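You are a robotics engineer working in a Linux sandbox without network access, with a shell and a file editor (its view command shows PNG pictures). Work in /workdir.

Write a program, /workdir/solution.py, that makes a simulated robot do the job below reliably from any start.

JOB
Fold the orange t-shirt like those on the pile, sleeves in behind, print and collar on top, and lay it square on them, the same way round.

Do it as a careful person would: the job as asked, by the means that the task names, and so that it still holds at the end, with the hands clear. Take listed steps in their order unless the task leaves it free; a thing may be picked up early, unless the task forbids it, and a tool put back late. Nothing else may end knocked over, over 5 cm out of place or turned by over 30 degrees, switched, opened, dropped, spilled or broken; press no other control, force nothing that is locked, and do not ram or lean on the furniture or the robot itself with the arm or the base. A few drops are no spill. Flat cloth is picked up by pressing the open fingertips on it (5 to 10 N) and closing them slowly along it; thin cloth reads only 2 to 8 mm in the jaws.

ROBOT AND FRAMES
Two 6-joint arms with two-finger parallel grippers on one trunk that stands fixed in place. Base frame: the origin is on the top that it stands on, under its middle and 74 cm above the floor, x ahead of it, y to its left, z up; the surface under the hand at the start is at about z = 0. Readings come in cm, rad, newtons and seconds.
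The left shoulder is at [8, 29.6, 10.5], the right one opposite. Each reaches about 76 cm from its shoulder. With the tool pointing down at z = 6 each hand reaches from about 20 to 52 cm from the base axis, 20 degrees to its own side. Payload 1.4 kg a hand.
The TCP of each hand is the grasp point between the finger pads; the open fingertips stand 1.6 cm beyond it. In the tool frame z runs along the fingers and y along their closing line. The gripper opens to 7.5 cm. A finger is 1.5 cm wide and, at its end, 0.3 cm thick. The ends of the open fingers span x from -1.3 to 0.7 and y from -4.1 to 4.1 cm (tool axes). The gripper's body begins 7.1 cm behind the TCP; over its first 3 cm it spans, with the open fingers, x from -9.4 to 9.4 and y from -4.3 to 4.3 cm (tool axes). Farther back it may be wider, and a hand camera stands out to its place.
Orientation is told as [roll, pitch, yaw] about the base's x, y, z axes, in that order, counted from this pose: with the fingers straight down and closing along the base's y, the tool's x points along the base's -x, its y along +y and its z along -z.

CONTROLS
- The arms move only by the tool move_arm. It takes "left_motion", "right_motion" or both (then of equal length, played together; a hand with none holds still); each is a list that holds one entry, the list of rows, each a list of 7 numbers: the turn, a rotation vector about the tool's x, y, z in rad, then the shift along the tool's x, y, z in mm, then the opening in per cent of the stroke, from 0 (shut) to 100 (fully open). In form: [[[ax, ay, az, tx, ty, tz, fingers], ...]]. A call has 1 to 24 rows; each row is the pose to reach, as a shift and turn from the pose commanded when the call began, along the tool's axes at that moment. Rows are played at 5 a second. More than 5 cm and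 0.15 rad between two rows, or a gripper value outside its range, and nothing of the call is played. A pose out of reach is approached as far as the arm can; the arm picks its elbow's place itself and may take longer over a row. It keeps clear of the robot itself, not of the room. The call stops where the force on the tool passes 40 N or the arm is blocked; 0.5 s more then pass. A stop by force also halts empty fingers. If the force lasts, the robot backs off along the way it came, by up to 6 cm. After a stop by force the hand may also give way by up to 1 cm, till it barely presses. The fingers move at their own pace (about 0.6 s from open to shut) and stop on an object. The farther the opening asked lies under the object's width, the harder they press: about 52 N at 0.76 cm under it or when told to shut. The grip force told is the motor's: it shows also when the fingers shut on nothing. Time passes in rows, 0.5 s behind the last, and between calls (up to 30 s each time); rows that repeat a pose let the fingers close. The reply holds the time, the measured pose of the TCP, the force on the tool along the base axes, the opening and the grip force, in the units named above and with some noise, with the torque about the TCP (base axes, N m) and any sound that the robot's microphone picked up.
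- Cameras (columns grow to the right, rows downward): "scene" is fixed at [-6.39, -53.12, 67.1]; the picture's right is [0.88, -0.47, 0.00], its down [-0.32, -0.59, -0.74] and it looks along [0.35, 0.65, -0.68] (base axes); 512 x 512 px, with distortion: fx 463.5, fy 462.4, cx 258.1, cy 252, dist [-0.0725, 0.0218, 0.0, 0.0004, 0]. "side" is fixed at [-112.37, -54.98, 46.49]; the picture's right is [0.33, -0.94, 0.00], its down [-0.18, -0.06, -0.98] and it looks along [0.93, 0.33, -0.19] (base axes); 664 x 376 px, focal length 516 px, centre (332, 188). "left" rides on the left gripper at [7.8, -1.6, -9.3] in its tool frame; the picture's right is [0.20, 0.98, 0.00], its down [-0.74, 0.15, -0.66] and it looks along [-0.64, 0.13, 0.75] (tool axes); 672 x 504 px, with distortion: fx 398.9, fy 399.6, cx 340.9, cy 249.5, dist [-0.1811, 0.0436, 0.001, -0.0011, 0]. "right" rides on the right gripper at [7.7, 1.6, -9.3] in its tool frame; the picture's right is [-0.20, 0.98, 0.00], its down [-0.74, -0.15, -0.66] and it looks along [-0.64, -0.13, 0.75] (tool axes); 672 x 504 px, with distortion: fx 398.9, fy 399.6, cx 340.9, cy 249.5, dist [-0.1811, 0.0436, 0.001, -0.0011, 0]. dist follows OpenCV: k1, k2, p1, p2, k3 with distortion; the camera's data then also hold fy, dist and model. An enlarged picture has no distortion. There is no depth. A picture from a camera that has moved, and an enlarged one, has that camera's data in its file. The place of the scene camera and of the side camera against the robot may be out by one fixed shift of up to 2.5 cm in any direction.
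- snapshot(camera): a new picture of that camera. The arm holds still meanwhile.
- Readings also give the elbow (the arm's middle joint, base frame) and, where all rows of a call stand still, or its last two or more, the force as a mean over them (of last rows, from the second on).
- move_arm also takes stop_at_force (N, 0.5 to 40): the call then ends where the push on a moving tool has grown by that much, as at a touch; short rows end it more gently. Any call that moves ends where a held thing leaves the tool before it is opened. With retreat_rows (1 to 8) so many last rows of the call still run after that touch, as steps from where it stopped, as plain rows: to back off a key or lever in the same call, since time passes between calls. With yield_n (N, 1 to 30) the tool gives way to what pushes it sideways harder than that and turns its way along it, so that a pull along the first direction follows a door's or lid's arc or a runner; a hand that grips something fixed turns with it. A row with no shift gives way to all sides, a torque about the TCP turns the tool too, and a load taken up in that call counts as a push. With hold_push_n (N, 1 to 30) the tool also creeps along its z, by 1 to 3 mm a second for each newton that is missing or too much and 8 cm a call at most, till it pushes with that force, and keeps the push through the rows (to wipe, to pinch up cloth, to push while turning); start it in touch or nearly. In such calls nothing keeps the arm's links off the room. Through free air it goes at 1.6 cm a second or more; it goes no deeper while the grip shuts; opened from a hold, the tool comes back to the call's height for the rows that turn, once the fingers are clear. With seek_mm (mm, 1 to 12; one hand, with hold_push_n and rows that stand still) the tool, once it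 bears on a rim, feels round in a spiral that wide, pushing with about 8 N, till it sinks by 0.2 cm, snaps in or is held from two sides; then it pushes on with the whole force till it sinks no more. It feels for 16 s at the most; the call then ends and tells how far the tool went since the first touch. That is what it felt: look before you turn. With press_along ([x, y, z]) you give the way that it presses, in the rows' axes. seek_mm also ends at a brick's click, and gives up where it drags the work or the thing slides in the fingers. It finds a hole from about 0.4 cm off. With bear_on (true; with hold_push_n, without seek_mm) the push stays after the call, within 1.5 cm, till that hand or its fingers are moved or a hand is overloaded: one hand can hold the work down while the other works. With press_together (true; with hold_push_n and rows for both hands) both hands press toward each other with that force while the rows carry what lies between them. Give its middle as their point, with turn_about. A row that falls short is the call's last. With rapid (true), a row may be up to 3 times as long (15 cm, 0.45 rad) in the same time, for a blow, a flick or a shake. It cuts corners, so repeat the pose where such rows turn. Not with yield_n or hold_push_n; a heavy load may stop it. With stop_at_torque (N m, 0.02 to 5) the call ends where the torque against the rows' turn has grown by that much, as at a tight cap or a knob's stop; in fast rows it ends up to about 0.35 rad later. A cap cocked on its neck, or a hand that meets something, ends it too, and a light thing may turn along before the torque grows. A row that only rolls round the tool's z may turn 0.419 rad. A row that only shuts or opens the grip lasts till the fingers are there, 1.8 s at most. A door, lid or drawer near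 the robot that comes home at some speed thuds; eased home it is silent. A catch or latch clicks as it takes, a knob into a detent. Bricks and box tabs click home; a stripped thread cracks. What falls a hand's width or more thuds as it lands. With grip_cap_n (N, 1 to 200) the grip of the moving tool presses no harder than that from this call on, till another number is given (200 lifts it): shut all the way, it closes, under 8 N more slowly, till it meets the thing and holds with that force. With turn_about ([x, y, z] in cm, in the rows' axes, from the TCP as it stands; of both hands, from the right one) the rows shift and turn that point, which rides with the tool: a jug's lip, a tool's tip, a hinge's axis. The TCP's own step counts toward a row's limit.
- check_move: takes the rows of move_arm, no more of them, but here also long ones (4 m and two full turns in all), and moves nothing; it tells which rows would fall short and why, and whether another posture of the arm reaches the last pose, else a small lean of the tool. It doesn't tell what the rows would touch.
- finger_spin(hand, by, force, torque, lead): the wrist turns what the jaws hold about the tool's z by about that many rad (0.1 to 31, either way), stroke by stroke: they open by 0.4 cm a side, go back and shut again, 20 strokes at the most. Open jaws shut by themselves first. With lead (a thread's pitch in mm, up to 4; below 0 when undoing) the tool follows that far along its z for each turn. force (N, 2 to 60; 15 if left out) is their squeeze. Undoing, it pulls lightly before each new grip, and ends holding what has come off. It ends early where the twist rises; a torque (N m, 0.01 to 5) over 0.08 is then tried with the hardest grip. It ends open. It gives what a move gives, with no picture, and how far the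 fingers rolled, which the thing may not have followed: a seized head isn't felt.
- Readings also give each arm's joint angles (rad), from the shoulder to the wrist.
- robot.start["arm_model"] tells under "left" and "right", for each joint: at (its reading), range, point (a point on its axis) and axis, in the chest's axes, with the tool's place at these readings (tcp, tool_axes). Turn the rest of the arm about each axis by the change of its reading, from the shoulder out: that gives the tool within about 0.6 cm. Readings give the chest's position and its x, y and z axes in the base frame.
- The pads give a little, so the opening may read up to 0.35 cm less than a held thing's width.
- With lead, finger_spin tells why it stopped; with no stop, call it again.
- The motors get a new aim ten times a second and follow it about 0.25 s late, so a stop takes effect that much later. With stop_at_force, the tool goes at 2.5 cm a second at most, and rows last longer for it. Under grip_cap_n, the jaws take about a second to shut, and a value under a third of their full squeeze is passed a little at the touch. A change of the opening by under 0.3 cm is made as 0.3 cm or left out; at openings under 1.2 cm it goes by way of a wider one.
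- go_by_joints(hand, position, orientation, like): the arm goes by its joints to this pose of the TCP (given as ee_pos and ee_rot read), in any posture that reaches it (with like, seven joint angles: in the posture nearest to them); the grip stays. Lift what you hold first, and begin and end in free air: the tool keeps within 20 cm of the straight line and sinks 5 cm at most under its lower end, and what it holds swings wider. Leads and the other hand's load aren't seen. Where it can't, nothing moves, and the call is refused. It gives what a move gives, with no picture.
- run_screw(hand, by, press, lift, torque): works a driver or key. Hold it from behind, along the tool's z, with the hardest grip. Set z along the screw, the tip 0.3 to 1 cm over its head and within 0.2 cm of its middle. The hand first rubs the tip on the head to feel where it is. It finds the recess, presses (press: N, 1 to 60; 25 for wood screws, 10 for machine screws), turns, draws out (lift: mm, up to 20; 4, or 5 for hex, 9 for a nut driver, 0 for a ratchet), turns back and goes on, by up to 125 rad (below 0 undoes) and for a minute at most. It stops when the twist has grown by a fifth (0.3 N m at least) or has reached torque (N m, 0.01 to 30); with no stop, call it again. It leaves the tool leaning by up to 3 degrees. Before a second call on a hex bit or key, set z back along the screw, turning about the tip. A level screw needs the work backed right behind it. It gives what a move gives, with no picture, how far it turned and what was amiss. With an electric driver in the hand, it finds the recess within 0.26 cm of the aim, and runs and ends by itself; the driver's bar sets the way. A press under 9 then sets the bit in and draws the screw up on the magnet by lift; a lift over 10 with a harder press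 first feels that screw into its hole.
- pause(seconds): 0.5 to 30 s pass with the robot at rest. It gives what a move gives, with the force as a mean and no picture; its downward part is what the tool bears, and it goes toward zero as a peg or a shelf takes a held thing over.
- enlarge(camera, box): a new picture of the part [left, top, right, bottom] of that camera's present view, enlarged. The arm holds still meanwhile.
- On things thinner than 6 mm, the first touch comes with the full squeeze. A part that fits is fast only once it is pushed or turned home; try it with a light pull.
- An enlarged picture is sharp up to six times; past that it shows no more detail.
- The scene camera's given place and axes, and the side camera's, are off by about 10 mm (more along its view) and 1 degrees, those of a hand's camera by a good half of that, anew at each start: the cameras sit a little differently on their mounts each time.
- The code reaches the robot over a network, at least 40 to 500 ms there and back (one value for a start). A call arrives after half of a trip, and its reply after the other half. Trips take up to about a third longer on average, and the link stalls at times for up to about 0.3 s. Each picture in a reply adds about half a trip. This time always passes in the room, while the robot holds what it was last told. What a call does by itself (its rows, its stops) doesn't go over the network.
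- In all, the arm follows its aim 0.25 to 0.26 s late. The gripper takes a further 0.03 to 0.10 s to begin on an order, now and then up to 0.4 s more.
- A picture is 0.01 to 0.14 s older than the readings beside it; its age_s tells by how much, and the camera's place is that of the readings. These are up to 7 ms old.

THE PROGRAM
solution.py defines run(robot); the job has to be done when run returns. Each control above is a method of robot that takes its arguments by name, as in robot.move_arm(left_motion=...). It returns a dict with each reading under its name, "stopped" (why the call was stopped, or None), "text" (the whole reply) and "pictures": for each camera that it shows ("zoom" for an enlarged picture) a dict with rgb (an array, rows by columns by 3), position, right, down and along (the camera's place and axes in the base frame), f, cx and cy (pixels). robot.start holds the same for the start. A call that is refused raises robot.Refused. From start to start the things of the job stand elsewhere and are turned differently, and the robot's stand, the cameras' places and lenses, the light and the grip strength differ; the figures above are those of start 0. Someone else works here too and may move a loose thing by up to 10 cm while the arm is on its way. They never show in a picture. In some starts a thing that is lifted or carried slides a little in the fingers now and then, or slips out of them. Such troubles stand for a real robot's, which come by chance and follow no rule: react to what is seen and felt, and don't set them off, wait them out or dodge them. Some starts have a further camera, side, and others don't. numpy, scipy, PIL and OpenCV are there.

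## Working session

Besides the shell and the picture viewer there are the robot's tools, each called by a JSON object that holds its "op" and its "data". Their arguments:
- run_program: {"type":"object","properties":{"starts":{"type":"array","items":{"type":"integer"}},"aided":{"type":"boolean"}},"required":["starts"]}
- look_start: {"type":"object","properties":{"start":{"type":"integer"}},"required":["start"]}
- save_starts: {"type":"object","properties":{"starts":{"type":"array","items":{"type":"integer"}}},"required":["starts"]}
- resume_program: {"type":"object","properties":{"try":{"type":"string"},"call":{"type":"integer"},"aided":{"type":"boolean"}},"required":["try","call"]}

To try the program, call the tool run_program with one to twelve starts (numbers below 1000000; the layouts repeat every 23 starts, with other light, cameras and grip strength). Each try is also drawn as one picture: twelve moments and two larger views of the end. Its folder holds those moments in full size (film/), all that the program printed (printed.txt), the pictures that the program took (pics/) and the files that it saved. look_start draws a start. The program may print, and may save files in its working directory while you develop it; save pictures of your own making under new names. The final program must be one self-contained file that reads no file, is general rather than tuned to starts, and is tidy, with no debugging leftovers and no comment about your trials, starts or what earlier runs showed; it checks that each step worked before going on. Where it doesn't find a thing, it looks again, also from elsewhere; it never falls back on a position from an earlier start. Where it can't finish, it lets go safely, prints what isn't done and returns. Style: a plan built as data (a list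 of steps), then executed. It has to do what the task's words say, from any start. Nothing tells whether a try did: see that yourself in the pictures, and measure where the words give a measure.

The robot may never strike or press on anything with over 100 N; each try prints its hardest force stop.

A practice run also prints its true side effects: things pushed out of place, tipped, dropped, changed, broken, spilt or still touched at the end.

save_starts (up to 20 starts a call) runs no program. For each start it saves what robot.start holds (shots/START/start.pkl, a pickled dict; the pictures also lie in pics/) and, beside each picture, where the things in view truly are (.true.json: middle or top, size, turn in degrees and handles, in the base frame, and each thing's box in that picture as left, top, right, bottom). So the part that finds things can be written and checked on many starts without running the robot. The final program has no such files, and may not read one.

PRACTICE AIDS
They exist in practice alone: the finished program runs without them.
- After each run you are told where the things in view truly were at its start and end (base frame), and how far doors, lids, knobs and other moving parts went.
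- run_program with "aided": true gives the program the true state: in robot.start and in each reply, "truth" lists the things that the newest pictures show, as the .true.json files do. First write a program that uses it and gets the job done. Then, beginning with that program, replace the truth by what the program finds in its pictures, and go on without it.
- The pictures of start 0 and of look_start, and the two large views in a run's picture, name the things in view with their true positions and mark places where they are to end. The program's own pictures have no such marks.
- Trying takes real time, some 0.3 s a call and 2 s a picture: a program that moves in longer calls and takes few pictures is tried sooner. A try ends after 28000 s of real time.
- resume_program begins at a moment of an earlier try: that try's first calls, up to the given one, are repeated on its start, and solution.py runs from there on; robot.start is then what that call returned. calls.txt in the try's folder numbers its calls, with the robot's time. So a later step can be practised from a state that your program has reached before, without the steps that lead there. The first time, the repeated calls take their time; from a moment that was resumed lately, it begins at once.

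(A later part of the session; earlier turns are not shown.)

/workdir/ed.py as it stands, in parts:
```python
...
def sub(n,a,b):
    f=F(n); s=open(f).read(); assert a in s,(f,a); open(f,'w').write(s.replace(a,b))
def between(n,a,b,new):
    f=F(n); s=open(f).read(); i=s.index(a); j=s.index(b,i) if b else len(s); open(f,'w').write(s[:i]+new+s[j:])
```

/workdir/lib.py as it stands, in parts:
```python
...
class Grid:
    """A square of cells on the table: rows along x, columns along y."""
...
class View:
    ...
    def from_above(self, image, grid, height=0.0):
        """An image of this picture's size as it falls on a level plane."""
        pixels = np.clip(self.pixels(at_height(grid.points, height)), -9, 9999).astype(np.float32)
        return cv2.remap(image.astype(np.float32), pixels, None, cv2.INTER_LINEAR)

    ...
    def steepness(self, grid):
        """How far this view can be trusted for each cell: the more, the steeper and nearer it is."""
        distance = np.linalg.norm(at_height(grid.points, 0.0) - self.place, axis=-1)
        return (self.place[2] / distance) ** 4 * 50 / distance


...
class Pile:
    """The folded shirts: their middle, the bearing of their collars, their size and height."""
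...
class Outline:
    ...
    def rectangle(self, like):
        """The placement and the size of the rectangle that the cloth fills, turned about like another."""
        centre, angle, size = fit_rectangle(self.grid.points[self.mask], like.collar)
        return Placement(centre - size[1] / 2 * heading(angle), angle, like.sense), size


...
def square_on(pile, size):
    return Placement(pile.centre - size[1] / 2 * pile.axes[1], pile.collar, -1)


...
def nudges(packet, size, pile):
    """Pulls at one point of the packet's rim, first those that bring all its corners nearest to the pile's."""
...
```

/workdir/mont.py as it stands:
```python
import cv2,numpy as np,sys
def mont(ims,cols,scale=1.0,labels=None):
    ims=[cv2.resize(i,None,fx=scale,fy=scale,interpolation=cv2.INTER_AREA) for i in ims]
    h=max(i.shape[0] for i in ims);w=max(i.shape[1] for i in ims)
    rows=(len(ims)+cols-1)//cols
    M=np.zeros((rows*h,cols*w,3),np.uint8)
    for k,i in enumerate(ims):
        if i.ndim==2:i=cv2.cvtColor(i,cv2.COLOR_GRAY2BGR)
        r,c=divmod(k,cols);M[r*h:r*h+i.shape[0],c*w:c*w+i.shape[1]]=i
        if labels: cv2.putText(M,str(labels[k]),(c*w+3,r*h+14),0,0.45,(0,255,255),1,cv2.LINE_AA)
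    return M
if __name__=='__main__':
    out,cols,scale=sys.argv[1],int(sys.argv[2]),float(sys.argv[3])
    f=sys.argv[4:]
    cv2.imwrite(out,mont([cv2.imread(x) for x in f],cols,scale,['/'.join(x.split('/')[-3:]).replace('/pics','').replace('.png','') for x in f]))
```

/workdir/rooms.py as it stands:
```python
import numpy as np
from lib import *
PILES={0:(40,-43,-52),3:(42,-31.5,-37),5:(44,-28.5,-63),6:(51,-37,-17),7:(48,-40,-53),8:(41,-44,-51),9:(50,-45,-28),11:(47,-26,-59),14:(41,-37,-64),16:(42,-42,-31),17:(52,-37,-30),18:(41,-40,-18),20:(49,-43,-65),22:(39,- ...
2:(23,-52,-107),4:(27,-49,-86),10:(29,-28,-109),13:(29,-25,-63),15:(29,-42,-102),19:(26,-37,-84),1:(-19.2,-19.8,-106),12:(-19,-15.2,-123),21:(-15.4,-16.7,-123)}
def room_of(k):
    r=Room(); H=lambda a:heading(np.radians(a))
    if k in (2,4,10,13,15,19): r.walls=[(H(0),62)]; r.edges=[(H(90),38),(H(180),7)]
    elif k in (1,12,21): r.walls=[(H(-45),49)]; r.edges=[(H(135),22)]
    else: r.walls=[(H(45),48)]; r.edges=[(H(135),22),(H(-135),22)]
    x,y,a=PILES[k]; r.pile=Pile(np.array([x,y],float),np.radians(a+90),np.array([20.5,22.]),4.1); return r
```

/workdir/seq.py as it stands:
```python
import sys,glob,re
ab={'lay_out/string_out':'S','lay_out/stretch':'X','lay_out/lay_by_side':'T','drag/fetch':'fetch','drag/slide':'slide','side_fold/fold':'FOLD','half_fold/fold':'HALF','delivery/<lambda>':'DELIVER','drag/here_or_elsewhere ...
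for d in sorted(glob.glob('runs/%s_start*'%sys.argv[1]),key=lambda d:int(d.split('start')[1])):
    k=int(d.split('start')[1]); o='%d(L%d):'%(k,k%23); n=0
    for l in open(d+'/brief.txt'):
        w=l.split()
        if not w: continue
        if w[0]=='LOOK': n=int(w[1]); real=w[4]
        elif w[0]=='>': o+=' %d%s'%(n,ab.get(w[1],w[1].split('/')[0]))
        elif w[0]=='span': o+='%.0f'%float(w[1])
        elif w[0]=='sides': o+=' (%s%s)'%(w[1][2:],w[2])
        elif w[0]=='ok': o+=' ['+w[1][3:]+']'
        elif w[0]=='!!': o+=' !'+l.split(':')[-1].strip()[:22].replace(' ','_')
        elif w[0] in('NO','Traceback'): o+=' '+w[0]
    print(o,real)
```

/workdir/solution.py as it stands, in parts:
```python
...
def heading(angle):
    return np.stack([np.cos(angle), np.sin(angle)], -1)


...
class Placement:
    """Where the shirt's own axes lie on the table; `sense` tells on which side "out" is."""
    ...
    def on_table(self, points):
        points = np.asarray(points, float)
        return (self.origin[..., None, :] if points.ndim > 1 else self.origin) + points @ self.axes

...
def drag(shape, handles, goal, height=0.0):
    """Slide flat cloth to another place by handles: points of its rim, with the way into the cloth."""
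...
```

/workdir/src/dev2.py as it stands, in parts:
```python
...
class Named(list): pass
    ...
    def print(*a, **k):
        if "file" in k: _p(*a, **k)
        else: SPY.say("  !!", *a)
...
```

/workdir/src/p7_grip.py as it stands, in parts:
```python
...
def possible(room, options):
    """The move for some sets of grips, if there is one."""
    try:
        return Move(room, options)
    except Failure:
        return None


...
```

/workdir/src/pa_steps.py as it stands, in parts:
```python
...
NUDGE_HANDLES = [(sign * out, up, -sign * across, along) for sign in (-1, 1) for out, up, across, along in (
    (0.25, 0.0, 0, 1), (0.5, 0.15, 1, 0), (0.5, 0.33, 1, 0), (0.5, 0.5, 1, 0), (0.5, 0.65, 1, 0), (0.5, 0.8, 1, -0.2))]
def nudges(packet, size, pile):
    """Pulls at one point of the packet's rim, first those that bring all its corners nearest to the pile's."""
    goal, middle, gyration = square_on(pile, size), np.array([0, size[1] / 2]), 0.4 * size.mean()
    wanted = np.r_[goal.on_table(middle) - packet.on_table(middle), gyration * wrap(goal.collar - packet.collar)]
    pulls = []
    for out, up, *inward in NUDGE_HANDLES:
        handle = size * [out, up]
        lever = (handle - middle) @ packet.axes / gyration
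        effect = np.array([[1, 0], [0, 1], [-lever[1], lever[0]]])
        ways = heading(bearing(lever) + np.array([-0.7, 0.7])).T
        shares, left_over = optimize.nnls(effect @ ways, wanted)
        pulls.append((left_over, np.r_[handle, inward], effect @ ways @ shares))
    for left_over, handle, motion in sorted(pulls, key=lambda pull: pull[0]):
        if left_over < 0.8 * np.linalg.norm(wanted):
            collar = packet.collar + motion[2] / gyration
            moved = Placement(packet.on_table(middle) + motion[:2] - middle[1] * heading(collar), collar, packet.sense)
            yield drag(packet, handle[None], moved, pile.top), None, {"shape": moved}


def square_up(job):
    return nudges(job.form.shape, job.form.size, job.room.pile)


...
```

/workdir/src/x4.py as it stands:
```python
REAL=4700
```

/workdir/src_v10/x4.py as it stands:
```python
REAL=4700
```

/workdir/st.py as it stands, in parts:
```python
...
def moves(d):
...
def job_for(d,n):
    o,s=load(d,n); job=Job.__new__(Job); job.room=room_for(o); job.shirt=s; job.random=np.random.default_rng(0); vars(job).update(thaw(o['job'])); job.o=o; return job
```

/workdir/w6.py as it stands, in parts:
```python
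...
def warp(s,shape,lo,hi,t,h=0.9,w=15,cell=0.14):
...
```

```bash
cd /workdir; export OMP_NUM_THREADS=1; tail -22 /tmp/dry/6/brief.txt | cut -c1-200; cat > w16.py <<'EOF'
from st import *
import rooms,sys
for k in map(int,sys.argv[1:]):
    room=rooms.room_of(k); p=room.pile; size=np.array([20.3,22.6]); out='L%d %s %s'%(k,p.centre,p.size)
    for dx,dy,t in ((0,0,7),(0,0,-7),(2,0,0),(-2,0,0),(0,2,0),(0,-2,0),(1.5,1.5,4),(-1.5,1.5,-4),(1.5,-1.5,-4),(-1.5,-1.5,4)):
        pk=square_on(Pile(p.centre+np.array([dx,dy])@p.axes,p.collar+np.radians(t),p.size,p.top),size)
        r=[bool(possible(room,o)) for o,_,_ in nudges(pk,size,p)]
        out+=' '+''.join('.+'[x] for x in r)+'|'
    print(out,flush=True)
EOF
(timeout 200 python w16.py 6 9 2 18 > /tmp/a.txt & timeout 200 python w16.py 1 12 3 16 > /tmp/b.txt; wait); cat /tmp/a.txt /tmp/b.txt
```

```text
   ok is_packet [33.9 -6.5] 8 [20.4 22.8]
  > delivery/carry [33.9 -6.5] 7 -1 [ 43.7 -44. ] 58 -1 4.1 4.8 cost 3.2 after 1 L[50.6  4.1] R[ 53.2 -12.7]
   turn/miss/lean 51/13/37 51/-2/17
   widths 0.6 0.6
LOOK 10 @411 t=320 real=61 cpu=61 area 642 print 50 views 3
   TRUE corners [-30.1   6.4] [-35.7  26.2] [-47.   30.7] [-51.8  11.9] neck [-46.6  28.9] top 8.0 piles ([51.2, -37.1], -17.0) ([50.8, -37.2], -19.0)
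   stack 0.2 [-0.1  0.1  0.1 -0.1] [20.4 22.7] 0
   seen corners [ 2.1 -8.3] [-17.3  -2. ] [-10.3  19.6] [ 9.1 13.3] marks [-5.4  2. ] [-0.8 15.2]
   ok is_stacked [ 42.3 -39.7] 55 [20.4 22.7]
  > drag/nudges [ 42.3 -39.7] 55 -1 [ 47.6 -47.9] 77 -1 4.1 cost 0.0 after 0 R[ 47.2 -41.6]
   turn/miss/lean 23/2/6
   widths 0.6
LOOK 11 @429 t=339 real=62 cpu=62 area 485 print 50 views 3
   TRUE corners [-30.1   6.4] [-35.7  26.2] [-47.   30.7] [-51.8  11.9] neck [-46.6  28.9] top 8.0 piles ([51.2, -37.1], -17.0) ([50.8, -37.2], -19.0)
   stack 0.2 [-0.1  0.   0.2 -0. ] [20.3 22.6] 0
   seen corners [ 10.8 -10.3] [ -9.4 -12.6] [-12.    9.9] [ 8.2 12.2] marks [-0.2 -4.1] [-1.6  9.9]
   ok is_stacked [ 48.3 -48.1] 80 [20.3 22.6]
   NO MOVE after 4
LOOK 12 @432 t=341 real=63 cpu=63 area 467 print 50 views 2
   TRUE hem, sleeves [41.3 30.8] [35.7 33.7] [49.3 30.2] [31.4 27.3] neck [42.1 45.4] corners [28.3 21.1] [31.7 41.5] [42.4 47.2] [49.3 29. ] top 8.0
   NO MOVE after 16
  !! Stopped, as no move is left to try. Not done: spread the shirt on its face and fold one side in; fold its other side in; fold its collar over onto its hem; lay it on the pile; set it square on th
L6 [ 51. -37.] [20.5 22. ] .+++.++..++.| +.+++.+++.++| ++++++| .+...+| ++.+.+| +.+.| +++++| +++++| +++| ...|
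L9 [ 50. -45.] [20.5 22. ] .++++..++.+.| .++++.+++.+.| ++++++| .....+| +++.+.| .+.+| +++++| ++.+.| +++| ...|
L2 [ 23. -52.] [20.5 22. ] ++++++++++++| ++++++++++++| ++++++| ++++++| ++++++| ++++| +++++| +++++| +++| +++|
L18 [ 41. -40.] [20.5 22. ] ++++++++++++| ++++++++++++| ++++++| ++++++| ++++++| ++++| +++++| +++++| +++| +++|
L1 [-19.2 -19.8] [20.5 22. ] +.+++.+.+.+.| .+++.+.+.+.+| ++++++| ++...+| ++.+.+| +.+.| +++++| +++++| +++| ...|
L12 [-19.  -15.2] [20.5 22. ] ++++++++++++| ++++++++++++| ++++++| ++++++| ++++++| ++++| +++++| +++++| +++| +++|
L3 [ 42.  -31.5] [20.5 22. ] ++++++++++++| ++++++++++++| ++++++| ++++++| ++++++| ++++| +++++| +++++| +++| +++|
L16 [ 42. -42.] [20.5 22. ] ++++++++++++| ++++++++++++| ++++++| ++++++| ++++++| ++++| +++++| +++++| +++| +++|
```

```bash
cd /workdir; export OMP_NUM_THREADS=1; cat > e60.py <<'EOF'
from ed import *
sub('pa','    for out, up, *inward in NUDGE_HANDLES:\n','    for (out, up, *inward), aslant in itertools.product(NUDGE_HANDLES, (0.7, 1.3)):\n')
sub('pa','np.array([-0.7, 0.7])).T','np.array([-aslant, aslant])).T')
between('pa','        pulls.append((left_over,','def square_up','''        if left_over < 0.8 * np.linalg.norm(wanted):
            pulls.append((left_over + aslant, np.r_[handle, inward], effect @ ways @ shares))
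    for _, handle, motion in sorted(pulls, key=lambda pull: pull[0]):
        collar = packet.collar + motion[2] / gyration
        moved = Placement(packet.on_table(middle) + motion[:2] - middle[1] * heading(collar), collar, packet.sense)
        yield drag(packet, handle[None], moved, pile.top), None, {"shape": moved}


''')
EOF
grep -q aslant src/pa_steps.py || python e60.py; ./build.sh src/dev2.py src/x4.py; sed -i 's/(0,0,7),(0,0,-7),(2,0,0)/(-0.6,-0.2,7),(2,0,0)/' w16.py; (timeout 200 python w16.py 6 9 1 > /tmp/a.txt & timeout 250 python dry2.py 6 1 > /tmp/b.txt 2>&1; wait); cat /tmp/a.txt; tail -12 /tmp/dry/6/brief.txt | grep -v TRUE | cut -c1-160; echo "REAL=3400" > src/x4.py; ./build.sh src/dev2.py src/x4.py; tail -2 solution.py
```

```text
L6 [ 51. -37.] [20.5 22. ] ......+.+.+| ++++++++++++| .+....+.+..+| ++++.+.+.+.+.+| +.+.+.+..+| ++++++++++..| ++++++++++++| ++++++..| ......++|
L9 [ 50. -45.] [20.5 22. ] ......+.+.+| ++++++++++++| ........+..+| +++++.+.+.+.+.| .+.+.+.+.+| ++++++++++..| ++.+++..+.++| ++++++..| ......++|
L1 [-19.2 -19.8] [20.5 22. ] ......+.+.+| ++++++++++++| ++.+..+.+..+| ++++.+.+.+.+.+| +.+..++.+.| ++++++++++..| ++++++++++++| ++++++..| ......++|
LOOK 11 @464 t=344 real=77 cpu=77 area 513 print 51 views 3
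   stack 0.2 [-0.1  0.   0.2 -0.1] [20.5 22.7] 0
   seen corners [  7.6 -11.3] [-12.6  -7.7] [-8.6 14.6] [11.6 11. ] marks [-1.3 -2.1] [ 1.5 11.6]
   ok is_stacked [ 45.8 -45.4] 63 [20.5 22.7]
  > drag/nudges [ 45.8 -45.4] 62 -1 [ 47.4 -47.8] 73 -1 4.1 cost 0.0 after 0 R[ 41.9 -41.9]
   turn/miss/lean 10/1/5
   widths 0.6
LOOK 12 @483 t=359 real=79 cpu=79 area 476 print 50 views 3
   ok is_square [ 47.3 -47.6] 73 [20.4 22.6]
  !! The shirt is folded and lies square on the pile.
    except Exception: SPY.say(traceback.format_exc())
REAL=3400
```

{"op": "run_program", "data": {"starts": [484,485,489,491,492,494,495,499,500,501,503,504], "aided": true}}

```text
start 484: the program ran to its end; ended at 606 s after 330 calls; force stops 0; side effects: none; picture: runs/044_start484/film.png
truly, at the start (base frame, cm): orange t-shirt middle [23.8, 13.0, 2.6], its own corners (two of the hem, then the upper outer ends) [[23.3, 18.0, 0.2], [23.0, 11.8, 2.7], [27.0, 25.2, 0.2], [15.2, 11.4, 0.1]], the middle of its top edge [36.3, 11.1, 0.3], 20% lying open
truly, at the end (base frame, cm): orange t-shirt middle [-18.2, -20.1, 5.4], its own corners (two of the hem, then the upper outer ends) [[-5.3, -18.3, 4.2], [-10.8, -24.5, 4.7], [-13.9, -17.0, 5.7], [-19.0, -21.2, 4.6]], the middle of its top edge [-6.7, -23.7, 4.1], 26% lying open; folded orange t-shirt middle [-19.2, -19.8, 3.1], turned -105.0 degrees; folded orange t-shirt middle [-19.3, -19.3, 1.0], turned -107.0 degrees

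start 485: the program ran to its end; ended at 575 s after 345 calls; force stops 0; side effects: none; picture: runs/044_start485/film.png
truly, at the start (base frame, cm): orange t-shirt middle [19.9, -1.0, 2.6], its own corners (two of the hem, then the upper outer ends) [[15.3, 0.6, 0.2], [20.7, -2.3, 2.7], [10.2, 7.0, 0.2], [17.8, -9.5, 0.1]], the middle of its top edge [27.0, 9.5, 0.3], 20% lying open; folded orange t-shirt middle [23.3, -51.9, 3.1], turned -107.0 degrees; folded orange t-shirt middle [23.2, -51.6, 1.0], turned -109.0 degrees
truly, at the end (base frame, cm): orange t-shirt middle [41.5, 3.2, 1.7], its own corners (two of the hem, then the upper outer ends) [[35.9, -21.9, 1.0], [41.9, 4.8, 5.4], [43.1, 11.7, 0.1], [38.7, 9.8, 3.7]], the middle of its top edge [46.3, 19.9, 0.2], 30% lying open

start 489: the program ran to its end; ended at 494 s after 321 calls; force stops 0; side effects: none; picture: runs/044_start489/film.png
truly, at the start (base frame, cm): orange t-shirt middle [17.8, -8.1, 2.6], its own corners (two of the hem, then the upper outer ends) [[13.3, -10.3, 0.2], [19.3, -8.5, 2.7], [5.3, -9.5, 0.2], [22.4, -15.6, 0.1]], the middle of its top edge [15.1, 4.2, 0.3], 20% lying open; folded orange t-shirt middle [51.2, -37.1, 3.1], turned -17.0 degrees; folded orange t-shirt middle [50.8, -37.2, 1.0], turned -19.0 degrees
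truly, at the end (base frame, cm): orange t-shirt middle [51.1, -37.8, 5.4], its own corners (two of the hem, then the upper outer ends) [[54.7, -25.7, 5.8], [61.0, -28.5, 5.2], [51.9, -39.2, 4.6], [55.7, -37.2, 6.3]], the middle of its top edge [54.6, -27.9, 5.3], 27% lying open; folded orange t-shirt middle [51.2, -37.1, 3.1], turned -17.0 degrees; folded orange t-shirt middle [50.8, -37.2, 1.0], turned -19.0 degrees

start 491: the program ran to its end; ended at 587 s after 348 calls; force stops 0; side effects: none; picture: runs/044_start491/film.png
truly, at the start (base frame, cm): orange t-shirt middle [17.3, -5.6, 2.6], its own corners (two of the hem, then the upper outer ends) [[12.9, -8.0, 0.2], [18.7, -6.0, 2.7], [4.8, -7.3, 0.2], [22.0, -13.1, 0.1]], the middle of its top edge [14.4, 6.6, 0.3], 20% lying open; folded orange t-shirt middle [40.8, -43.7, 3.1], turned -51.0 degrees; folded orange t-shirt middle [40.8, -43.9, 1.0], turned -53.0 degrees
truly, at the end (base frame, cm): orange t-shirt middle [22.4, -6.6, 1.0], its own corners (two of the hem, then the upper outer ends) [[21.8, -32.0, 0.2], [37.5, -21.9, 1.5], [40.5, 8.0, 0.6], [17.0, 3.6, 0.7]], the middle of its top edge [12.7, 12.9, 1.1], 62% lying open

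start 492: the program ran to its end; ended at 587 s after 386 calls; force stops 0; side effects: none; picture: runs/044_start492/film.png
truly, at the start (base frame, cm): orange t-shirt middle [16.2, -4.9, 2.6], its own corners (two of the hem, then the upper outer ends) [[11.4, -6.4, 0.2], [17.6, -5.5, 2.7], [3.6, -4.3, 0.2], [19.5, -13.0, 0.1]], the middle of its top edge [15.5, 7.7, 0.3], 20% lying open; folded orange t-shirt middle [50.5, -45.1, 3.1], turned -28.0 degrees; folded orange t-shirt middle [49.7, -44.6, 1.0], turned -31.0 degrees
truly, at the end (base frame, cm): orange t-shirt middle [50.2, -45.8, 5.3], its own corners (two of the hem, then the upper outer ends) [[55.9, -36.4, 4.8], [61.1, -39.9, 5.1], [51.2, -43.3, 4.6], [54.7, -47.4, 5.7]], the middle of its top edge [55.6, -35.2, 5.8], 28% lying open; folded orange t-shirt middle [50.5, -45.1, 3.1], turned -28.0 degrees; folded orange t-shirt middle [49.7, -44.6, 1.0], turned -31.0 degrees

start 494: the program ran to its end; ended at 636 s after 356 calls; force stops 0; side effects: none; picture: runs/044_start494/film.png
truly, at the start (base frame, cm): orange t-shirt middle [19.4, -8.3, 2.6], its own corners (two of the hem, then the upper outer ends) [[15.5, -11.3, 0.2], [21.0, -8.4, 2.7], [7.4, -12.0, 0.2], [25.4, -14.8, 0.1]], the middle of its top edge [14.6, 3.3, 0.3], 20% lying open; folded orange t-shirt middle [46.7, -26.1, 3.1], turned -59.0 degrees; folded orange t-shirt middle [46.5, -26.1, 1.0], turned -62.0 degrees
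truly, at the end (base frame, cm): orange t-shirt middle [21.2, 3.7, 0.7], its own corners (two of the hem, then the upper outer ends) [[5.1, -15.7, 1.8], [18.2, -21.4, 0.2], [43.4, 3.5, 0.1], [30.8, 11.0, 0.9]], the middle of its top edge [27.4, 25.5, 0.2], 65% lying open

start 495: the program ran to its end; ended at 603 s after 340 calls; force stops 0; side effects: none; picture: runs/044_start495/film.png
truly, at the start (base frame, cm): orange t-shirt middle [22.9, 15.1, 2.6], its own corners (two of the hem, then the upper outer ends) [[19.4, 18.7, 0.2], [23.0, 13.6, 2.7], [17.8, 26.6, 0.2], [17.1, 8.5, 0.1]], the middle of its top edge [33.9, 21.2, 0.3], 20% lying open
truly, at the end (base frame, cm): orange t-shirt middle [26.8, 10.1, 0.6], its own corners (two of the hem, then the upper outer ends) [[20.1, 39.7, 0.8], [48.6, 23.6, 2.8], [45.0, -10.7, 1.3], [17.3, 3.7, 0.1]], the middle of its top edge [17.2, -7.1, 0.2], 82% lying open

start 499: the program ran to its end; ended at 586 s after 336 calls; force stops 0; side effects: none; picture: runs/044_start499/film.png
truly, at the start (base frame, cm): orange t-shirt middle [18.2, -6.1, 2.6], its own corners (two of the hem, then the upper outer ends) [[13.3, -7.2, 0.2], [19.5, -6.8, 2.7], [5.7, -4.4, 0.2], [20.8, -14.5, 0.1]], the middle of its top edge [18.7, 6.4, 0.3], 20% lying open; folded orange t-shirt middle [42.3, -42.5, 3.1], turned -31.0 degrees; folded orange t-shirt middle [41.6, -41.9, 1.0], turned -34.0 degrees
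truly, at the end (base frame, cm): orange t-shirt middle [48.3, -11.4, 2.4], its own corners (two of the hem, then the upper outer ends) [[36.3, 2.1, 0.2], [44.5, -8.4, 0.1], [52.8, -16.0, 1.8], [45.8, -9.7, 0.1]], the middle of its top edge [48.5, -8.8, 0.2], 22% lying open

start 500: the program ran to its end; ended at 635 s after 349 calls; force stops 0; side effects: none; picture: runs/044_start500/film.png
truly, at the start (base frame, cm): orange t-shirt middle [19.1, -13.9, 2.6], its own corners (two of the hem, then the upper outer ends) [[14.1, -14.3, 0.2], [20.3, -14.8, 2.7], [6.9, -10.5, 0.2], [20.5, -22.6, 0.1]], the middle of its top edge [21.3, -1.5, 0.3], 20% lying open; folded orange t-shirt middle [52.3, -37.1, 3.1], turned -30.0 degrees; folded orange t-shirt middle [51.6, -36.5, 1.0], turned -33.0 degrees
truly, at the end (base frame, cm): orange t-shirt middle [37.2, -5.9, 0.6], its own corners (two of the hem, then the upper outer ends) [[11.9, -17.0, 0.2], [25.2, -24.2, 1.1], [44.7, 5.8, 1.4], [33.0, 11.7, 0.5]], the middle of its top edge [53.8, 7.7, 0.2], 67% lying open; folded orange t-shirt middle [52.3, -37.1, 3.1], turned -30.0 degrees; folded orange t-shirt middle [51.6, -36.5, 1.0], turned -33.0 degrees

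start 501: the program ran to its end; ended at 583 s after 334 calls; force stops 0; side effects: none; picture: runs/044_start501/film.png
truly, at the start (base frame, cm): orange t-shirt middle [20.2, -7.0, 2.6], its own corners (two of the hem, then the upper outer ends) [[15.3, -7.3, 0.2], [21.4, -7.9, 2.7], [8.1, -3.4, 0.2], [21.6, -15.7, 0.1]], the middle of its top edge [22.6, 5.4, 0.3], 20% lying open; folded orange t-shirt middle [40.6, -39.7, 3.1], turned -18.0 degrees; folded orange t-shirt middle [40.2, -39.7, 1.0], turned -21.0 degrees
truly, at the end (base frame, cm): orange t-shirt middle [33.5, -2.1, 0.8], its own corners (two of the hem, then the upper outer ends) [[58.0, -1.7, 1.0], [57.4, -9.4, 1.6], [22.4, 1.8, 1.6], [21.3, -5.9, 0.7]], the middle of its top edge [12.4, 3.2, 0.2], 52% lying open; folded orange t-shirt middle [40.6, -39.7, 3.1], turned -18.0 degrees; folded orange t-shirt middle [40.2, -39.7, 1.0], turned -21.0 degrees

start 503: the program ran to its end; ended at 522 s after 349 calls; force stops 0; side effects: none; picture: runs/044_start503/film.png
truly, at the start (base frame, cm): orange t-shirt middle [17.4, -6.0, 2.6], its own corners (two of the hem, then the upper outer ends) [[12.9, -8.0, 0.2], [18.9, -6.4, 2.7], [4.9, -6.8, 0.2], [21.6, -13.8, 0.1]], the middle of its top edge [15.5, 6.4, 0.3], 20% lying open; folded orange t-shirt middle [48.8, -43.2, 3.1], turned -65.0 degrees; folded orange t-shirt middle [48.3, -42.9, 1.0], turned -67.0 degrees
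truly, at the end (base frame, cm): orange t-shirt middle [47.9, -43.0, 5.4], its own corners (two of the hem, then the upper outer ends) [[56.3, -33.5, 4.9], [61.1, -42.8, 5.5], [49.6, -41.7, 4.6], [53.3, -43.6, 5.9]], the middle of its top edge [58.1, -38.4, 4.9], 29% lying open; folded orange t-shirt middle [48.7, -42.5, 3.1], turned -62.0 degrees; folded orange t-shirt middle [48.4, -42.4, 1.0], turned -65.0 degrees

start 504: the program ran to its end; ended at 583 s after 351 calls; force stops 0; side effects: none; picture: runs/044_start504/film.png
truly, at the start (base frame, cm): orange t-shirt middle [21.0, 18.4, 2.6], its own corners (two of the hem, then the upper outer ends) [[18.3, 22.5, 0.2], [20.8, 16.8, 2.7], [18.2, 30.6, 0.2], [14.0, 13.0, 0.1]], the middle of its top edge [32.9, 22.3, 0.3], 20% lying open
truly, at the end (base frame, cm): orange t-shirt middle [-15.7, -20.0, 5.4], its own corners (two of the hem, then the upper outer ends) [[-4.7, -21.7, 4.9], [-11.6, -31.1, 4.8], [-14.1, -17.5, 5.1], [-15.0, -25.9, 7.0]], the middle of its top edge [-4.9, -23.7, 4.2], 26% lying open; folded orange t-shirt middle [-15.2, -16.7, 3.1], turned -122.0 degrees; folded orange t-shirt middle [-14.6, -16.0, 1.0], turned -124.0 degrees
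```

```bash
cd /workdir; export OMP_NUM_THREADS=1; rm -rf src_v11; cp -r src src_v11; python seq.py 044 | cut -c1-330; for d in runs/044_start*; do echo "$d $(tail -1 $d/brief.txt | cut -c1-60)"; done
```

```text
484(L1): 0S 1S 2X48 3X55 (84n2) 4T43 (85n2) 5T42 [half_open] 6FOLD [strip] 7slide [strip] 8HALF [packet] 9slide [packet] 10delivery [stacked] 11drag !a_pinch_took_too_littl [stacked] 12drag [stacked] real=3515
485(L2): 0S 1S 2X47 (74n0) 3T39 (85n1) 4T41 (90n1) 5T41 [half_open] 6FOLD [strip] 7slide [strip] 8HALF 10S 11S 12X53 13X54 14X53 15X53 16S real=3525
489(L6): 0S 1S 2X44 3X55 (93n1) 4T44 (88n2) 5T42 (91n2) 6T42 [half_open] 7FOLD [strip] 8slide [strip] 9HALF [packet] 10slide [packet] 11delivery [stacked] 12drag [stacked] 13drag [square] !!!_The_shirt_is_folded real=2880
491(L8): 0S 1S 2X45 3X40 4X38 (76n2) 5T41 (85n2) 6T38 (80n1) 7T39 8X46 9S 10S 11X53 (70n2) 12T46 13X46 14X45 real=3550
492(L9): 0S 1S 2X48 3X51 (77n2) 4T44 (83n3) 5T42 (89n2) 6T42 (89n1) 7T42 [half_open] 8FOLD [strip] 9slide [strip] 10HALF [packet] 11slide [packet] 12delivery !a_pinch_took_too_littl [packet] 13slide [packet] 14delivery [stacked] 15drag [square] !!!_The_shirt_is_folded real=3355
494(L11): 0S 1S 2X52 (72n5) 3T42 (82n3) 4T42 (91n1) 5T44 (89n2) 6T42 (90n2) 7T42 (90n2) 8T41 (89n2) 9T41 (89n1) 10T42 (89n2) 11X53 (84n1) 12T44 (82n3) 13T43 real=3401
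495(L12): 0S 1S 2X52 (58n7) 3T42 (79n2) 4T42 (82n2) 5T42 (80n2) 6T43 (84n2) 7T42 (80n2) 8T42 (85n2) 9T42 [half_open] 10FOLD [strip] 11slide [strip] 12HALF 14S 15S 16X44 real=3481
499(L16): 0S !a_pinch_took_too_littl 1S 2S 3X48 4X54 (91n2) 5fetch (92n2) 6T44 (86n2) 7T41 (88n2) 8T42 (87n4) 9T42 (88n3) 10T42 (89n2) 11T41 [half_open] 12FOLD [strip] 13slide [strip] 14HALF 16S real=3578
500(L17): 0S 1S 2X49 (79n2) 3T42 (90n2) 4T42 (88n2) 5T42 [half_open] 6FOLD [strip] 7slide [strip] 8HALF 10S 11S 12X50 (58n3) 13T37 (82n2) 14T42 (86n2) 15T41 real=3500
501(L18): 0S 1S 2X43 3X44 (81n2) 4fetch (78n1) 5T41 [half_open] 6FOLD [strip] 7slide [strip] 8HALF 10S 11S 12X52 (89n1) 13T45 (85n1) 14T41 [half_open] 15FOLD [strip] 16slide [strip] real=3451
503(L20): 0S 1S 2X48 3X53 4X55 (81n2) 5T45 (89n2) 6T42 [half_open] 7FOLD [strip] 8slide [strip] 9HALF [packet] 10slide [packet] 11delivery !a_pinch_took_too_littl [packet] 12delivery [stacked] 13drag !a_pinch_took_too_littl [stacked] 14drag [square] !!!_The_shirt_is_folded real=3114
504(L21): 0S 1S 2X47 3X53 (85n1) 4T45 (81n1) 5T42 (92n1) 6T41 [half_open] 7FOLD [strip] 8HALF [packet] 9slide [packet] 10slide [packet] 11delivery [stacked] 12drag !a_pinch_took_too_littl [stacked] 13drag !a_pinch_took_too_littl [stacked] real=3452
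runs/044_start484 ENOUGH
runs/044_start485 ENOUGH
runs/044_start489   !! The shirt is folded and lies square on the pile.
runs/044_start491 ENOUGH
runs/044_start492   !! The shirt is folded and lies square on the pile.
runs/044_start494 ENOUGH
runs/044_start495 ENOUGH
runs/044_start499 ENOUGH
runs/044_start500 ENOUGH
runs/044_start501 ENOUGH
runs/044_start503   !! The shirt is folded and lies square on the pile.
runs/044_start504 ENOUGH
```

```bash
cd /workdir; export OMP_NUM_THREADS=1; for a in 485:9 495:13 499:15 500:9 501:9 484:9 489:10 492:11 503:10 504:9; do s=${a%:*}; n=${a#*:}; echo "$a $(grep -A3 "^LOOK $n " runs/044_start$s/brief.txt | grep -E "TRUE|packet \[" | sed -E 's/ +/ /g; s/corners.*top/top/' | head -2 | tr -d '\n')"; done; cat w6.py | head -40
```

```text
485:9  TRUE hem, sleeves [ 0.5 25.9] [-8.3 25.6] [-1.8 13.3] [-5.5 18.3] neck [-2.9 26.1] top 4.2 packet [20.8 21.6] fill 0.99 beyond 1.4 [1. 6.4] [-0.6 20.3] crease 0.0
495:13  TRUE hem, sleeves [ 9.3 27.5] [-5.1 26.8] [ 6.5 17.8] [ 0.5 11.5] neck [ 0.6 23.4] top 5.2 packet [21.4 22.2] fill 0.99 beyond 1.0 [-3.4 6.4] [-1.4 19.9] crease 0.3
499:15  TRUE hem, sleeves [ 5.4 25. ] [-5.1 25.9] [-1.4 9.5] [-4.2 18.8] neck [ 0.5 25.4] top 4.0 packet [20.2 22.1] fill 0.93 beyond 0.8 [0.7 7.7] [-0.8 21.1] crease 7.1
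500:9  TRUE hem, sleeves [ 2.4 26.3] [-2.2 25.4] [ 2. 15.3] [-3. 19.2] neck [ 4.3 24.3] top 3.9 packet [20.2 21.7] fill 0.99 beyond 1.0 [2. 5.7] [ 2.4 19.8] crease 5.4
501:9  TRUE hem, sleeves [ 3.7 25.4] [-4.6 23.9] [ 5.2 20. ] [ 0.6 14.6] neck [-0.3 26.8] top 4.7 packet [22.7 21.6] fill 0.96 beyond 2.1 [-1.1 6.2] [-1.2 20. ] crease 1.0
484:9  TRUE hem, sleeves [ 7.3 24.8] [-0.6 23.8] [ 6.1 19. ] [ 0.5 14.9] neck [ 1.4 26.7] top 3.8 packet [20.8 23.2] fill 1.00 beyond 1.2 [-1.3 8.6] [-0.1 22.5] crease 0.0
489:10  TRUE hem, sleeves [ 0.7 25.2] [-5.4 23.6] [-0.6 11.1] [-4.6 15.7] neck [-0.6 24.3] top 4.0 packet [20.4 21.4] fill 0.96 beyond 1.0 [1.1 6.9] [ 1.4 21.1] crease 0.0
492:11  TRUE hem, sleeves [ 2.6 25.9] [-3.7 25.5] [ 1.4 17.3] [-4.4 19.2] neck [ 1.2 26.8] top 3.9 packet [20.5 22.7] fill 1.00 beyond 1.0 [1.9 8.1] [ 0.5 21.9] crease 1.9
503:10  TRUE hem, sleeves [ 3.4 25.9] [-4.4 25.8] [ 2.6 17. ] [-2.5 18.7] neck [ 1.3 26.5] top 3.7 packet [22.3 22.7] fill 1.00 beyond 1.0 [1.4 8.4] [ 1.2 22.5] crease 0.5
504:9  TRUE hem, sleeves [ 2.2 24.7] [-7.7 24.6] [ 3.4 16.1] [-5.6 18.3] neck [ 0.8 27.4] top 3.7 packet [20.6 23.6] fill 0.96 beyond 1.2 [2.1 9.9] [ 1.9 24. ] crease 0.0
# half-open -> strip -> packet, aligned
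from st import *
from mont import mont
import sys
def warp(s,shape,lo,hi,t,h=0.9,w=15,cell=0.14):
    class Gd: pass
    u,v=np.meshgrid(np.arange(-w,w,cell),np.arange(hi,lo,-cell)); g=Grid(shape.origin,5,1); g.points=shape.on_table(np.stack([u,v],-1).reshape(-1,2)).reshape(*u.shape,2); g.cell=cell
    acc=0;ws=1e-12
    for vw in s.views:
        k=(vw.steepness(g)**6*(vw.from_above(vw.clear,g,h)>0.99))[...,None]; acc=acc+k*vw.from_above(vw.rgb,g,h); ws=ws+k
    im=np.ascontiguousarray(np.clip((acc/ws)[...,::-1]*1.25,0,255).astype(np.uint8))
    for c,p in zip('hhssn',t['own_corners']+[t['neck']]) if t else ():
        q=shape.on_shirt(np.array(p)); cv2.circle(im,(int((q[0]+w)/cell),int((hi-q[1])/cell)),3,(255,0,0) if c=='s' else (0,255,0),-1)
    return im
if __name__=='__main__':
  I=[];L=[]
  for d in sorted(sum([glob.glob('runs/%s_start*'%r) for r in sys.argv[1:]],[])):
    d=d[5:]; M=moves(d)
    for n in M:
        if M[n]['name'].startswith('half_fold') and not M[n]['broke'] and n+1 in M:
            k=max(j for j in M if j<n and M[j]['name'].startswith('side_fold'))
            j1=job_for(d,k+1); folds=j1.form.size; j=job_for(d,n); f=is_strip(j); j2=job_for(d,n+1); t=j.o['truth']; t2=j2.o['truth']
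            sh,size=j2.shirt.rectangle(j2.shape); sh=Placement(sh.origin,sh.collar,-f.shape.sense)
            print(d[9:],n,folds,f.size,*f.shape.on_shirt(np.array(t['own_corners'][2:])),'|',size,*sh.on_shirt(np.array(t2['own_corners'][2:])))
            I.append(np.vstack([warp(j.shirt,f.shape,-2,49,t),warp(j2.shirt,sh,-2,26,t2,2.0)[::-1]])); L.append('%s.%d'%(d[9:],n))
  cv2.imwrite('v/m.png',mont(I,9,0.8,L))
```

```bash
cd /workdir; export OMP_NUM_THREADS=1; rm -f v/m.png; timeout 250 python w6.py 044 | cut -c1-200
```

```text
484 8 [ 8.3 10.8] [19.8 48. ] [-6.6 39.3] [ 1.6 35.8] | [20.8 23.2] [-6.1 15. ] [-0.2 11.2]
485 8 [ 9.2 10. ] [19.7 46.7] [ 1.3 32.9] [-5.5 36.1] | [20.8 21.6] [-1.3  8.9] [-4.9 13.9]
489 9 [10.1  9.2] [19.  46.8] [-0.1 36.8] [-5.4 38.7] | [20.4 21.4] [-2.2  7.1] [-5.3 12.3]
492 10 [10.4  9.8] [19.9 47.2] [ 1.6 34.5] [-5.8 37.5] | [20.5 22.7] [ 0.6 13.8] [-5.2 15.6]
495 12 [10.   8.8] [20.2 46.9] [-6.4 37.5] [ 1.7 34.6] | [21.4 22.2] [-6.6 12.8] [-0.6  6.5]
499 14 [9.4 9.5] [18.9 47.2] [-0.3 33.6] [-5.6 37.4] | [20.2 22.1] [-1.6  6.3] [-4.3 15.6]
500 8 [8.3 7.7] [19.2 46.4] [ 1.3 37. ] [-6.  39.3] | [20.2 21.7] [ 1.3 10.9] [-3.7 14.8]
501 8 [8.7 9. ] [20.3 47.1] [-5.4 40. ] [ 1.6 36.1] | [22.7 21.6] [-4.4 15.2] [-0.2  9.6]
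503 9 [9.5 9.5] [20.5 47.3] [ 3.2 36.9] [-5.1 37.9] | [22.3 22.7] [ 1.6 13.1] [-3.3 15.4]
504 8 [9.1 8.9] [19.3 47.3] [ 4.8 35.9] [-6.1 37. ] | [20.6 23.6] [ 3.5 12. ] [-5.4 14.6]
```

View /workdir/v/m.png

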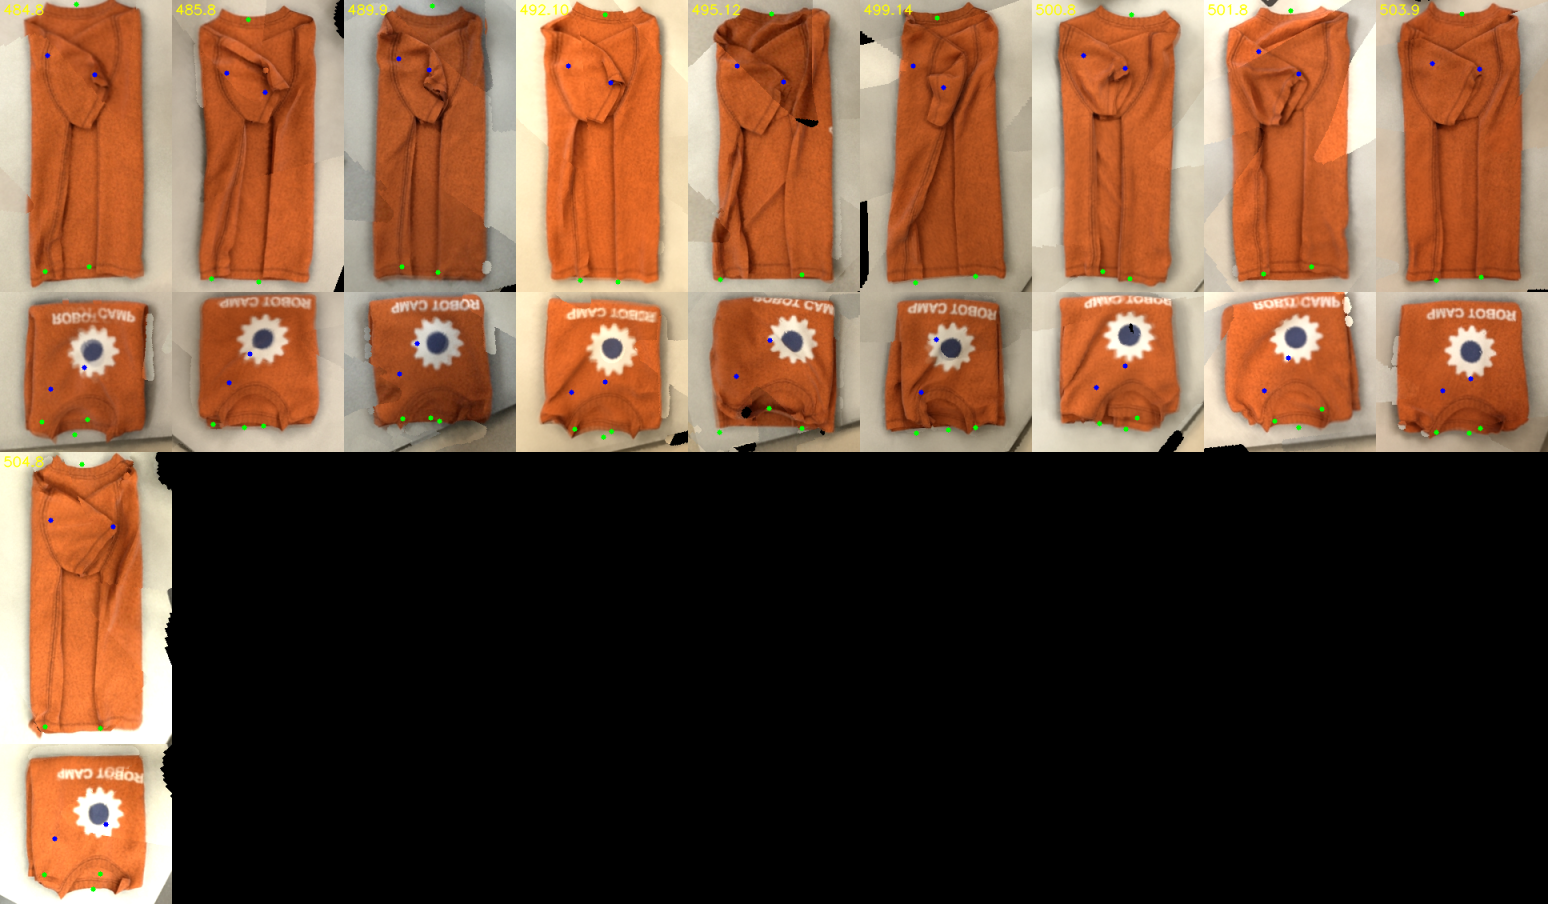

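```bash
cd /workdir; export OMP_NUM_THREADS=1; cat > w17.py <<'EOF'
# packet before delivery and every look on the pile
from st import *
from mont import mont
from w6 import warp
import sys
I=[];L=[];cols=int(os.environ.get('COLS',5))
for d in sorted(sum([glob.glob('runs/%s*'%r.replace('_','_start')) for r in sys.argv[1:]],[])):
    d=d[5:]; M=moves(d); ns=[n for n in M if M[n]['name'].startswith('deliv') and not M[n]['broke'] and n+1 in M]
    if not ns: continue
    n=ns[-1]; j=job_for(d,n); sh,size=j.shirt.rectangle(j.shape); row=[warp(j.shirt,Placement(sh.on_table([0,size[1]/2]),sh.collar,1),-16,16,j.o['truth'],2.0,16,0.125)]; lab=['%s.%d'%(d[9:],n)]
    ks=[k for k in M if k>n][:cols+3]
    for k in ks:
        j=job_for(d,k); p=j.room.pile
        if j.shirt.height<2: break
        if M[k-1]['broke']: continue
        s=j.shirt; s.views=[max(s.views,key=lambda v:(v.steepness(Grid(p.centre,12,2))**2*v.from_above(v.clear,Grid(p.centre,12,2),6.)).sum())]
        row.append(warp(s,Placement(p.centre,p.collar,1),-16,16,j.o['truth'],6.0,16,0.125)); lab.append('%s.%d z%s'%(d[9:],k,j.o['truth']['top_z'] if j.o['truth'] else ''))
    row,lab=row[:cols-1]+row[cols-1:][-1:],lab[:cols-1]+lab[cols-1:][-1:]
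    I+=row+[0*row[0]]*(cols-len(row)); L+=lab+['']*(cols-len(row))
cv2.imwrite('v/m.png',mont(I,cols*int(os.environ.get('W',1)),float(os.environ.get('S',1)),L))
EOF
rm -f v/m.png; COLS=4 timeout 250 python w17.py 044; for s in 484 489 492 503 504; do echo $s; sed -n '/> deli/,$p' runs/044_start$s/brief.txt | grep -E "TRUE corners|seen corners|> drag/nud|> deli|widths" | sed -E 's/ +/ /g; s/piles.*//; s/marks.*//; s/after.*([LR]\[)/\1/' | cut -c1-120; done
```

```text
484
 > delivery/carry [29.7 11.6] 342 -1 [-27.7 -14.2] -29 -1 4.0 4.8 cost 2.6 R[44.2 -2.9]
 widths 0.74 0.78
 TRUE corners [ 7.6 -9.5] [13. 10.1] [-6.5 16.1] [-11.6 -3.6] neck [ 2.9 13.7] top 8.2 
 seen corners [ 8.4 -10.3] [-12. -6.7] [-8. 16.1] [12.4 12.5] 
 > drag/nudges [-27.2 -15.6] -28 -1 [-30.5 -16.5] -16 -1 4.0 cost 0.1 R[-23.6 -11.6]
 TRUE corners [ 7.3 -9.8] [13. 10.1] [-6.5 15.8] [-11.1 -3.7] neck [ 2.8 13.7] top 8.2 
 seen corners [ 8.4 -10.2] [-12. -6.7] [-8. 16.] [12.3 12.5] 
 > drag/nudges [-27.2 -15.7] -27 -1 [-30.5 -16.5] -16 -1 4.0 cost 0.1 R[-23.6 -11.7]
 widths 0.49
 TRUE corners [ 8.4 -10.3] [11.4 11.1] [-8.7 13.8] [-10.1 -8. ] neck [ 0.5 13.1] top 8.3 
 seen corners [10. -9.7] [-10.6 -9.5] [-10.4 13.2] [10.3 13. ] 
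489
 > delivery/carry [32.1 -6.5] 13 -1 [ 45.4 -43.2] 57 -1 4.0 4.8 cost 2.7 R[ 51.3 -10.3]
 widths 0.61 0.8
 TRUE corners [ 4.3 -11.2] [11.4 10. ] [-8.8 13.9] [-13.8 -5.4] neck [ 1.2 11.7] top 8.4 
 seen corners [ 5.2 -10.9] [-14.4 -5.1] [-8.4 15.3] [11.1 9.6] 
 > drag/nudges [ 45.7 -42.9] 55 -1 [ 49.3 -46.8] 70 -1 4.0 cost 0.1 R[ 50.6 -44.7]
 widths 0.87
 TRUE corners [ 9.1 -10.8] [11.4 10.8] [-7.7 13.1] [-10.2 -9.7] neck [ 1.2 10.4] top 8.1 
 seen corners [ 9.1 -10.5] [-10.7 -8.4] [-8.4 13.2] [11.4 11.1] 
 > drag/nudges [ 48.9 -45.4] 65 -1 [ 49.2 -47.1] 71 -1 4.0 cost 0.0 R[ 44.8 -42.2]
 widths 0.74
 TRUE corners [ 8.9 -11.1] [11.4 10.9] [-8.2 12.8] [-9.6 -9.8] neck [0.6 9.8] top 8.3 
492
 > delivery/carry [ 32. -10.8] 10 -1 [ 37.8 -47.1] 34 -1 4.0 4.8 cost 1.9 R[ 51.1 -15.7]
 widths 0.6 0.4
 > delivery/carry [ 32. -12.9] 18 -1 [ 37.8 -47.1] 34 -1 4.0 4.8 cost 2.0 R[ 52.2 -15.1]
 widths 0.52 0.68
 TRUE corners [10.5 8.6] [-8.5 16.9] [-16.5 -0.5] [-1.3 -9.7] neck [-0.2 14.3] top 8.1 
 seen corners [ 0.8 -8.8] [-18. -0.7] [-9.9 18. ] [8.9 9.9] 
 > drag/nudges [ 39.3 -45.2] 35 -1 [ 43.9 -54.1] 56 -1 4.0 cost 0.5 R[ 46.9 -50.8]
 widths 0.76
 TRUE corners [ 8.7 -11.5] [11.6 9.5] [-9.4 11. ] [-10. -10.8] neck [-0.1 11.1] top 8.3 
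503
 > delivery/carry [29. -6.8] 359 -1 [ 36.3 -47.9] 23 -1 4.0 4.8 cost 1.5 R[ 47.2 -16.9]
 > delivery/carry [29.6 -6.7] 358 -1 [ 36.6 -47.7] 24 -1 4.0 5.2 cost 2.0 R[ 47.7 -15.9]
 widths 0.61 0.58
 TRUE corners [ 8.9 11.4] [-11.7 9.9] [-12.3 -10.5] [ 8.5 -11.1] neck [-1.3 11. ] top 7.7 
 seen corners [ 9.5 -10.2] [-12.3 -11.2] [-13.4 11.4] [ 8.4 12.5] 
 > drag/nudges [ 36.9 -46.6] 24 -1 [ 36.7 -48.3] 22 -1 4.0 cost 0.3 R[ 47.7 -52.3]
 TRUE corners [ 8.8 11.4] [-10.3 10.8] [-11.9 -10.6] [ 9.2 -10.7] neck [-1.1 10.9] top 7.9 
 seen corners [10.1 -9.9] [-11.8 -11.3] [-13.2 11.3] [ 8.7 12.7] 
 > drag/nudges [ 37.2 -47.1] 25 -1 [ 36.8 -48.2] 22 -1 4.0 cost 0.4 R[ 48.1 -52.7]
 widths 0.47
 TRUE corners [10.2 10.7] [-9.7 10.5] [-10.6 -11. ] [ 10. -11.6] neck [ 0.8 10.2] top 8.3 
504
 > delivery/carry [18.5 17.1] -2 -1 [-25.3 -13.1] -28 -1 4.0 4.8 cost 2.5 R[36. 7.4]
 widths 0.66 0.81
 TRUE corners [14.1 -6.5] [10.9 12.2] [-8.1 12.3] [ -5.4 -10.1] neck [ 0.9 12.5] top 8.6 
 seen corners [13.8 -7.5] [-6. -9.9] [-8.6 11.7] [11.2 14.1] 
 > drag/nudges [-24.5 -15.3] -25 -1 [-24.1 -11. ] -31 -1 4.0 cost 0.0 R[-17.8 -8.9]
 TRUE corners [13.9 -6.6] [10.7 12.2] [-8.3 11.7] [ -5. -10.1] neck [ 0.7 12.5] top 8.6 
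 seen corners [13.9 -8.8] [ -6.3 -11.1] [-8.8 11.6] [11.4 13.8] 
 > drag/nudges [-25.5 -14.6] -26 -1 [-24.8 -10.5] -33 -1 4.0 cost 0.0 R[-18.5 -8.1]
 TRUE corners [13.9 -6.8] [10.3 12.2] [-8.7 11.2] [ -5. -10.5] neck [ 0.5 12.4] top 8.7 
 seen corners [14. -8.4] [ -6.1 -11.5] [-9.5 11. ] [10.6 14.1] 
```

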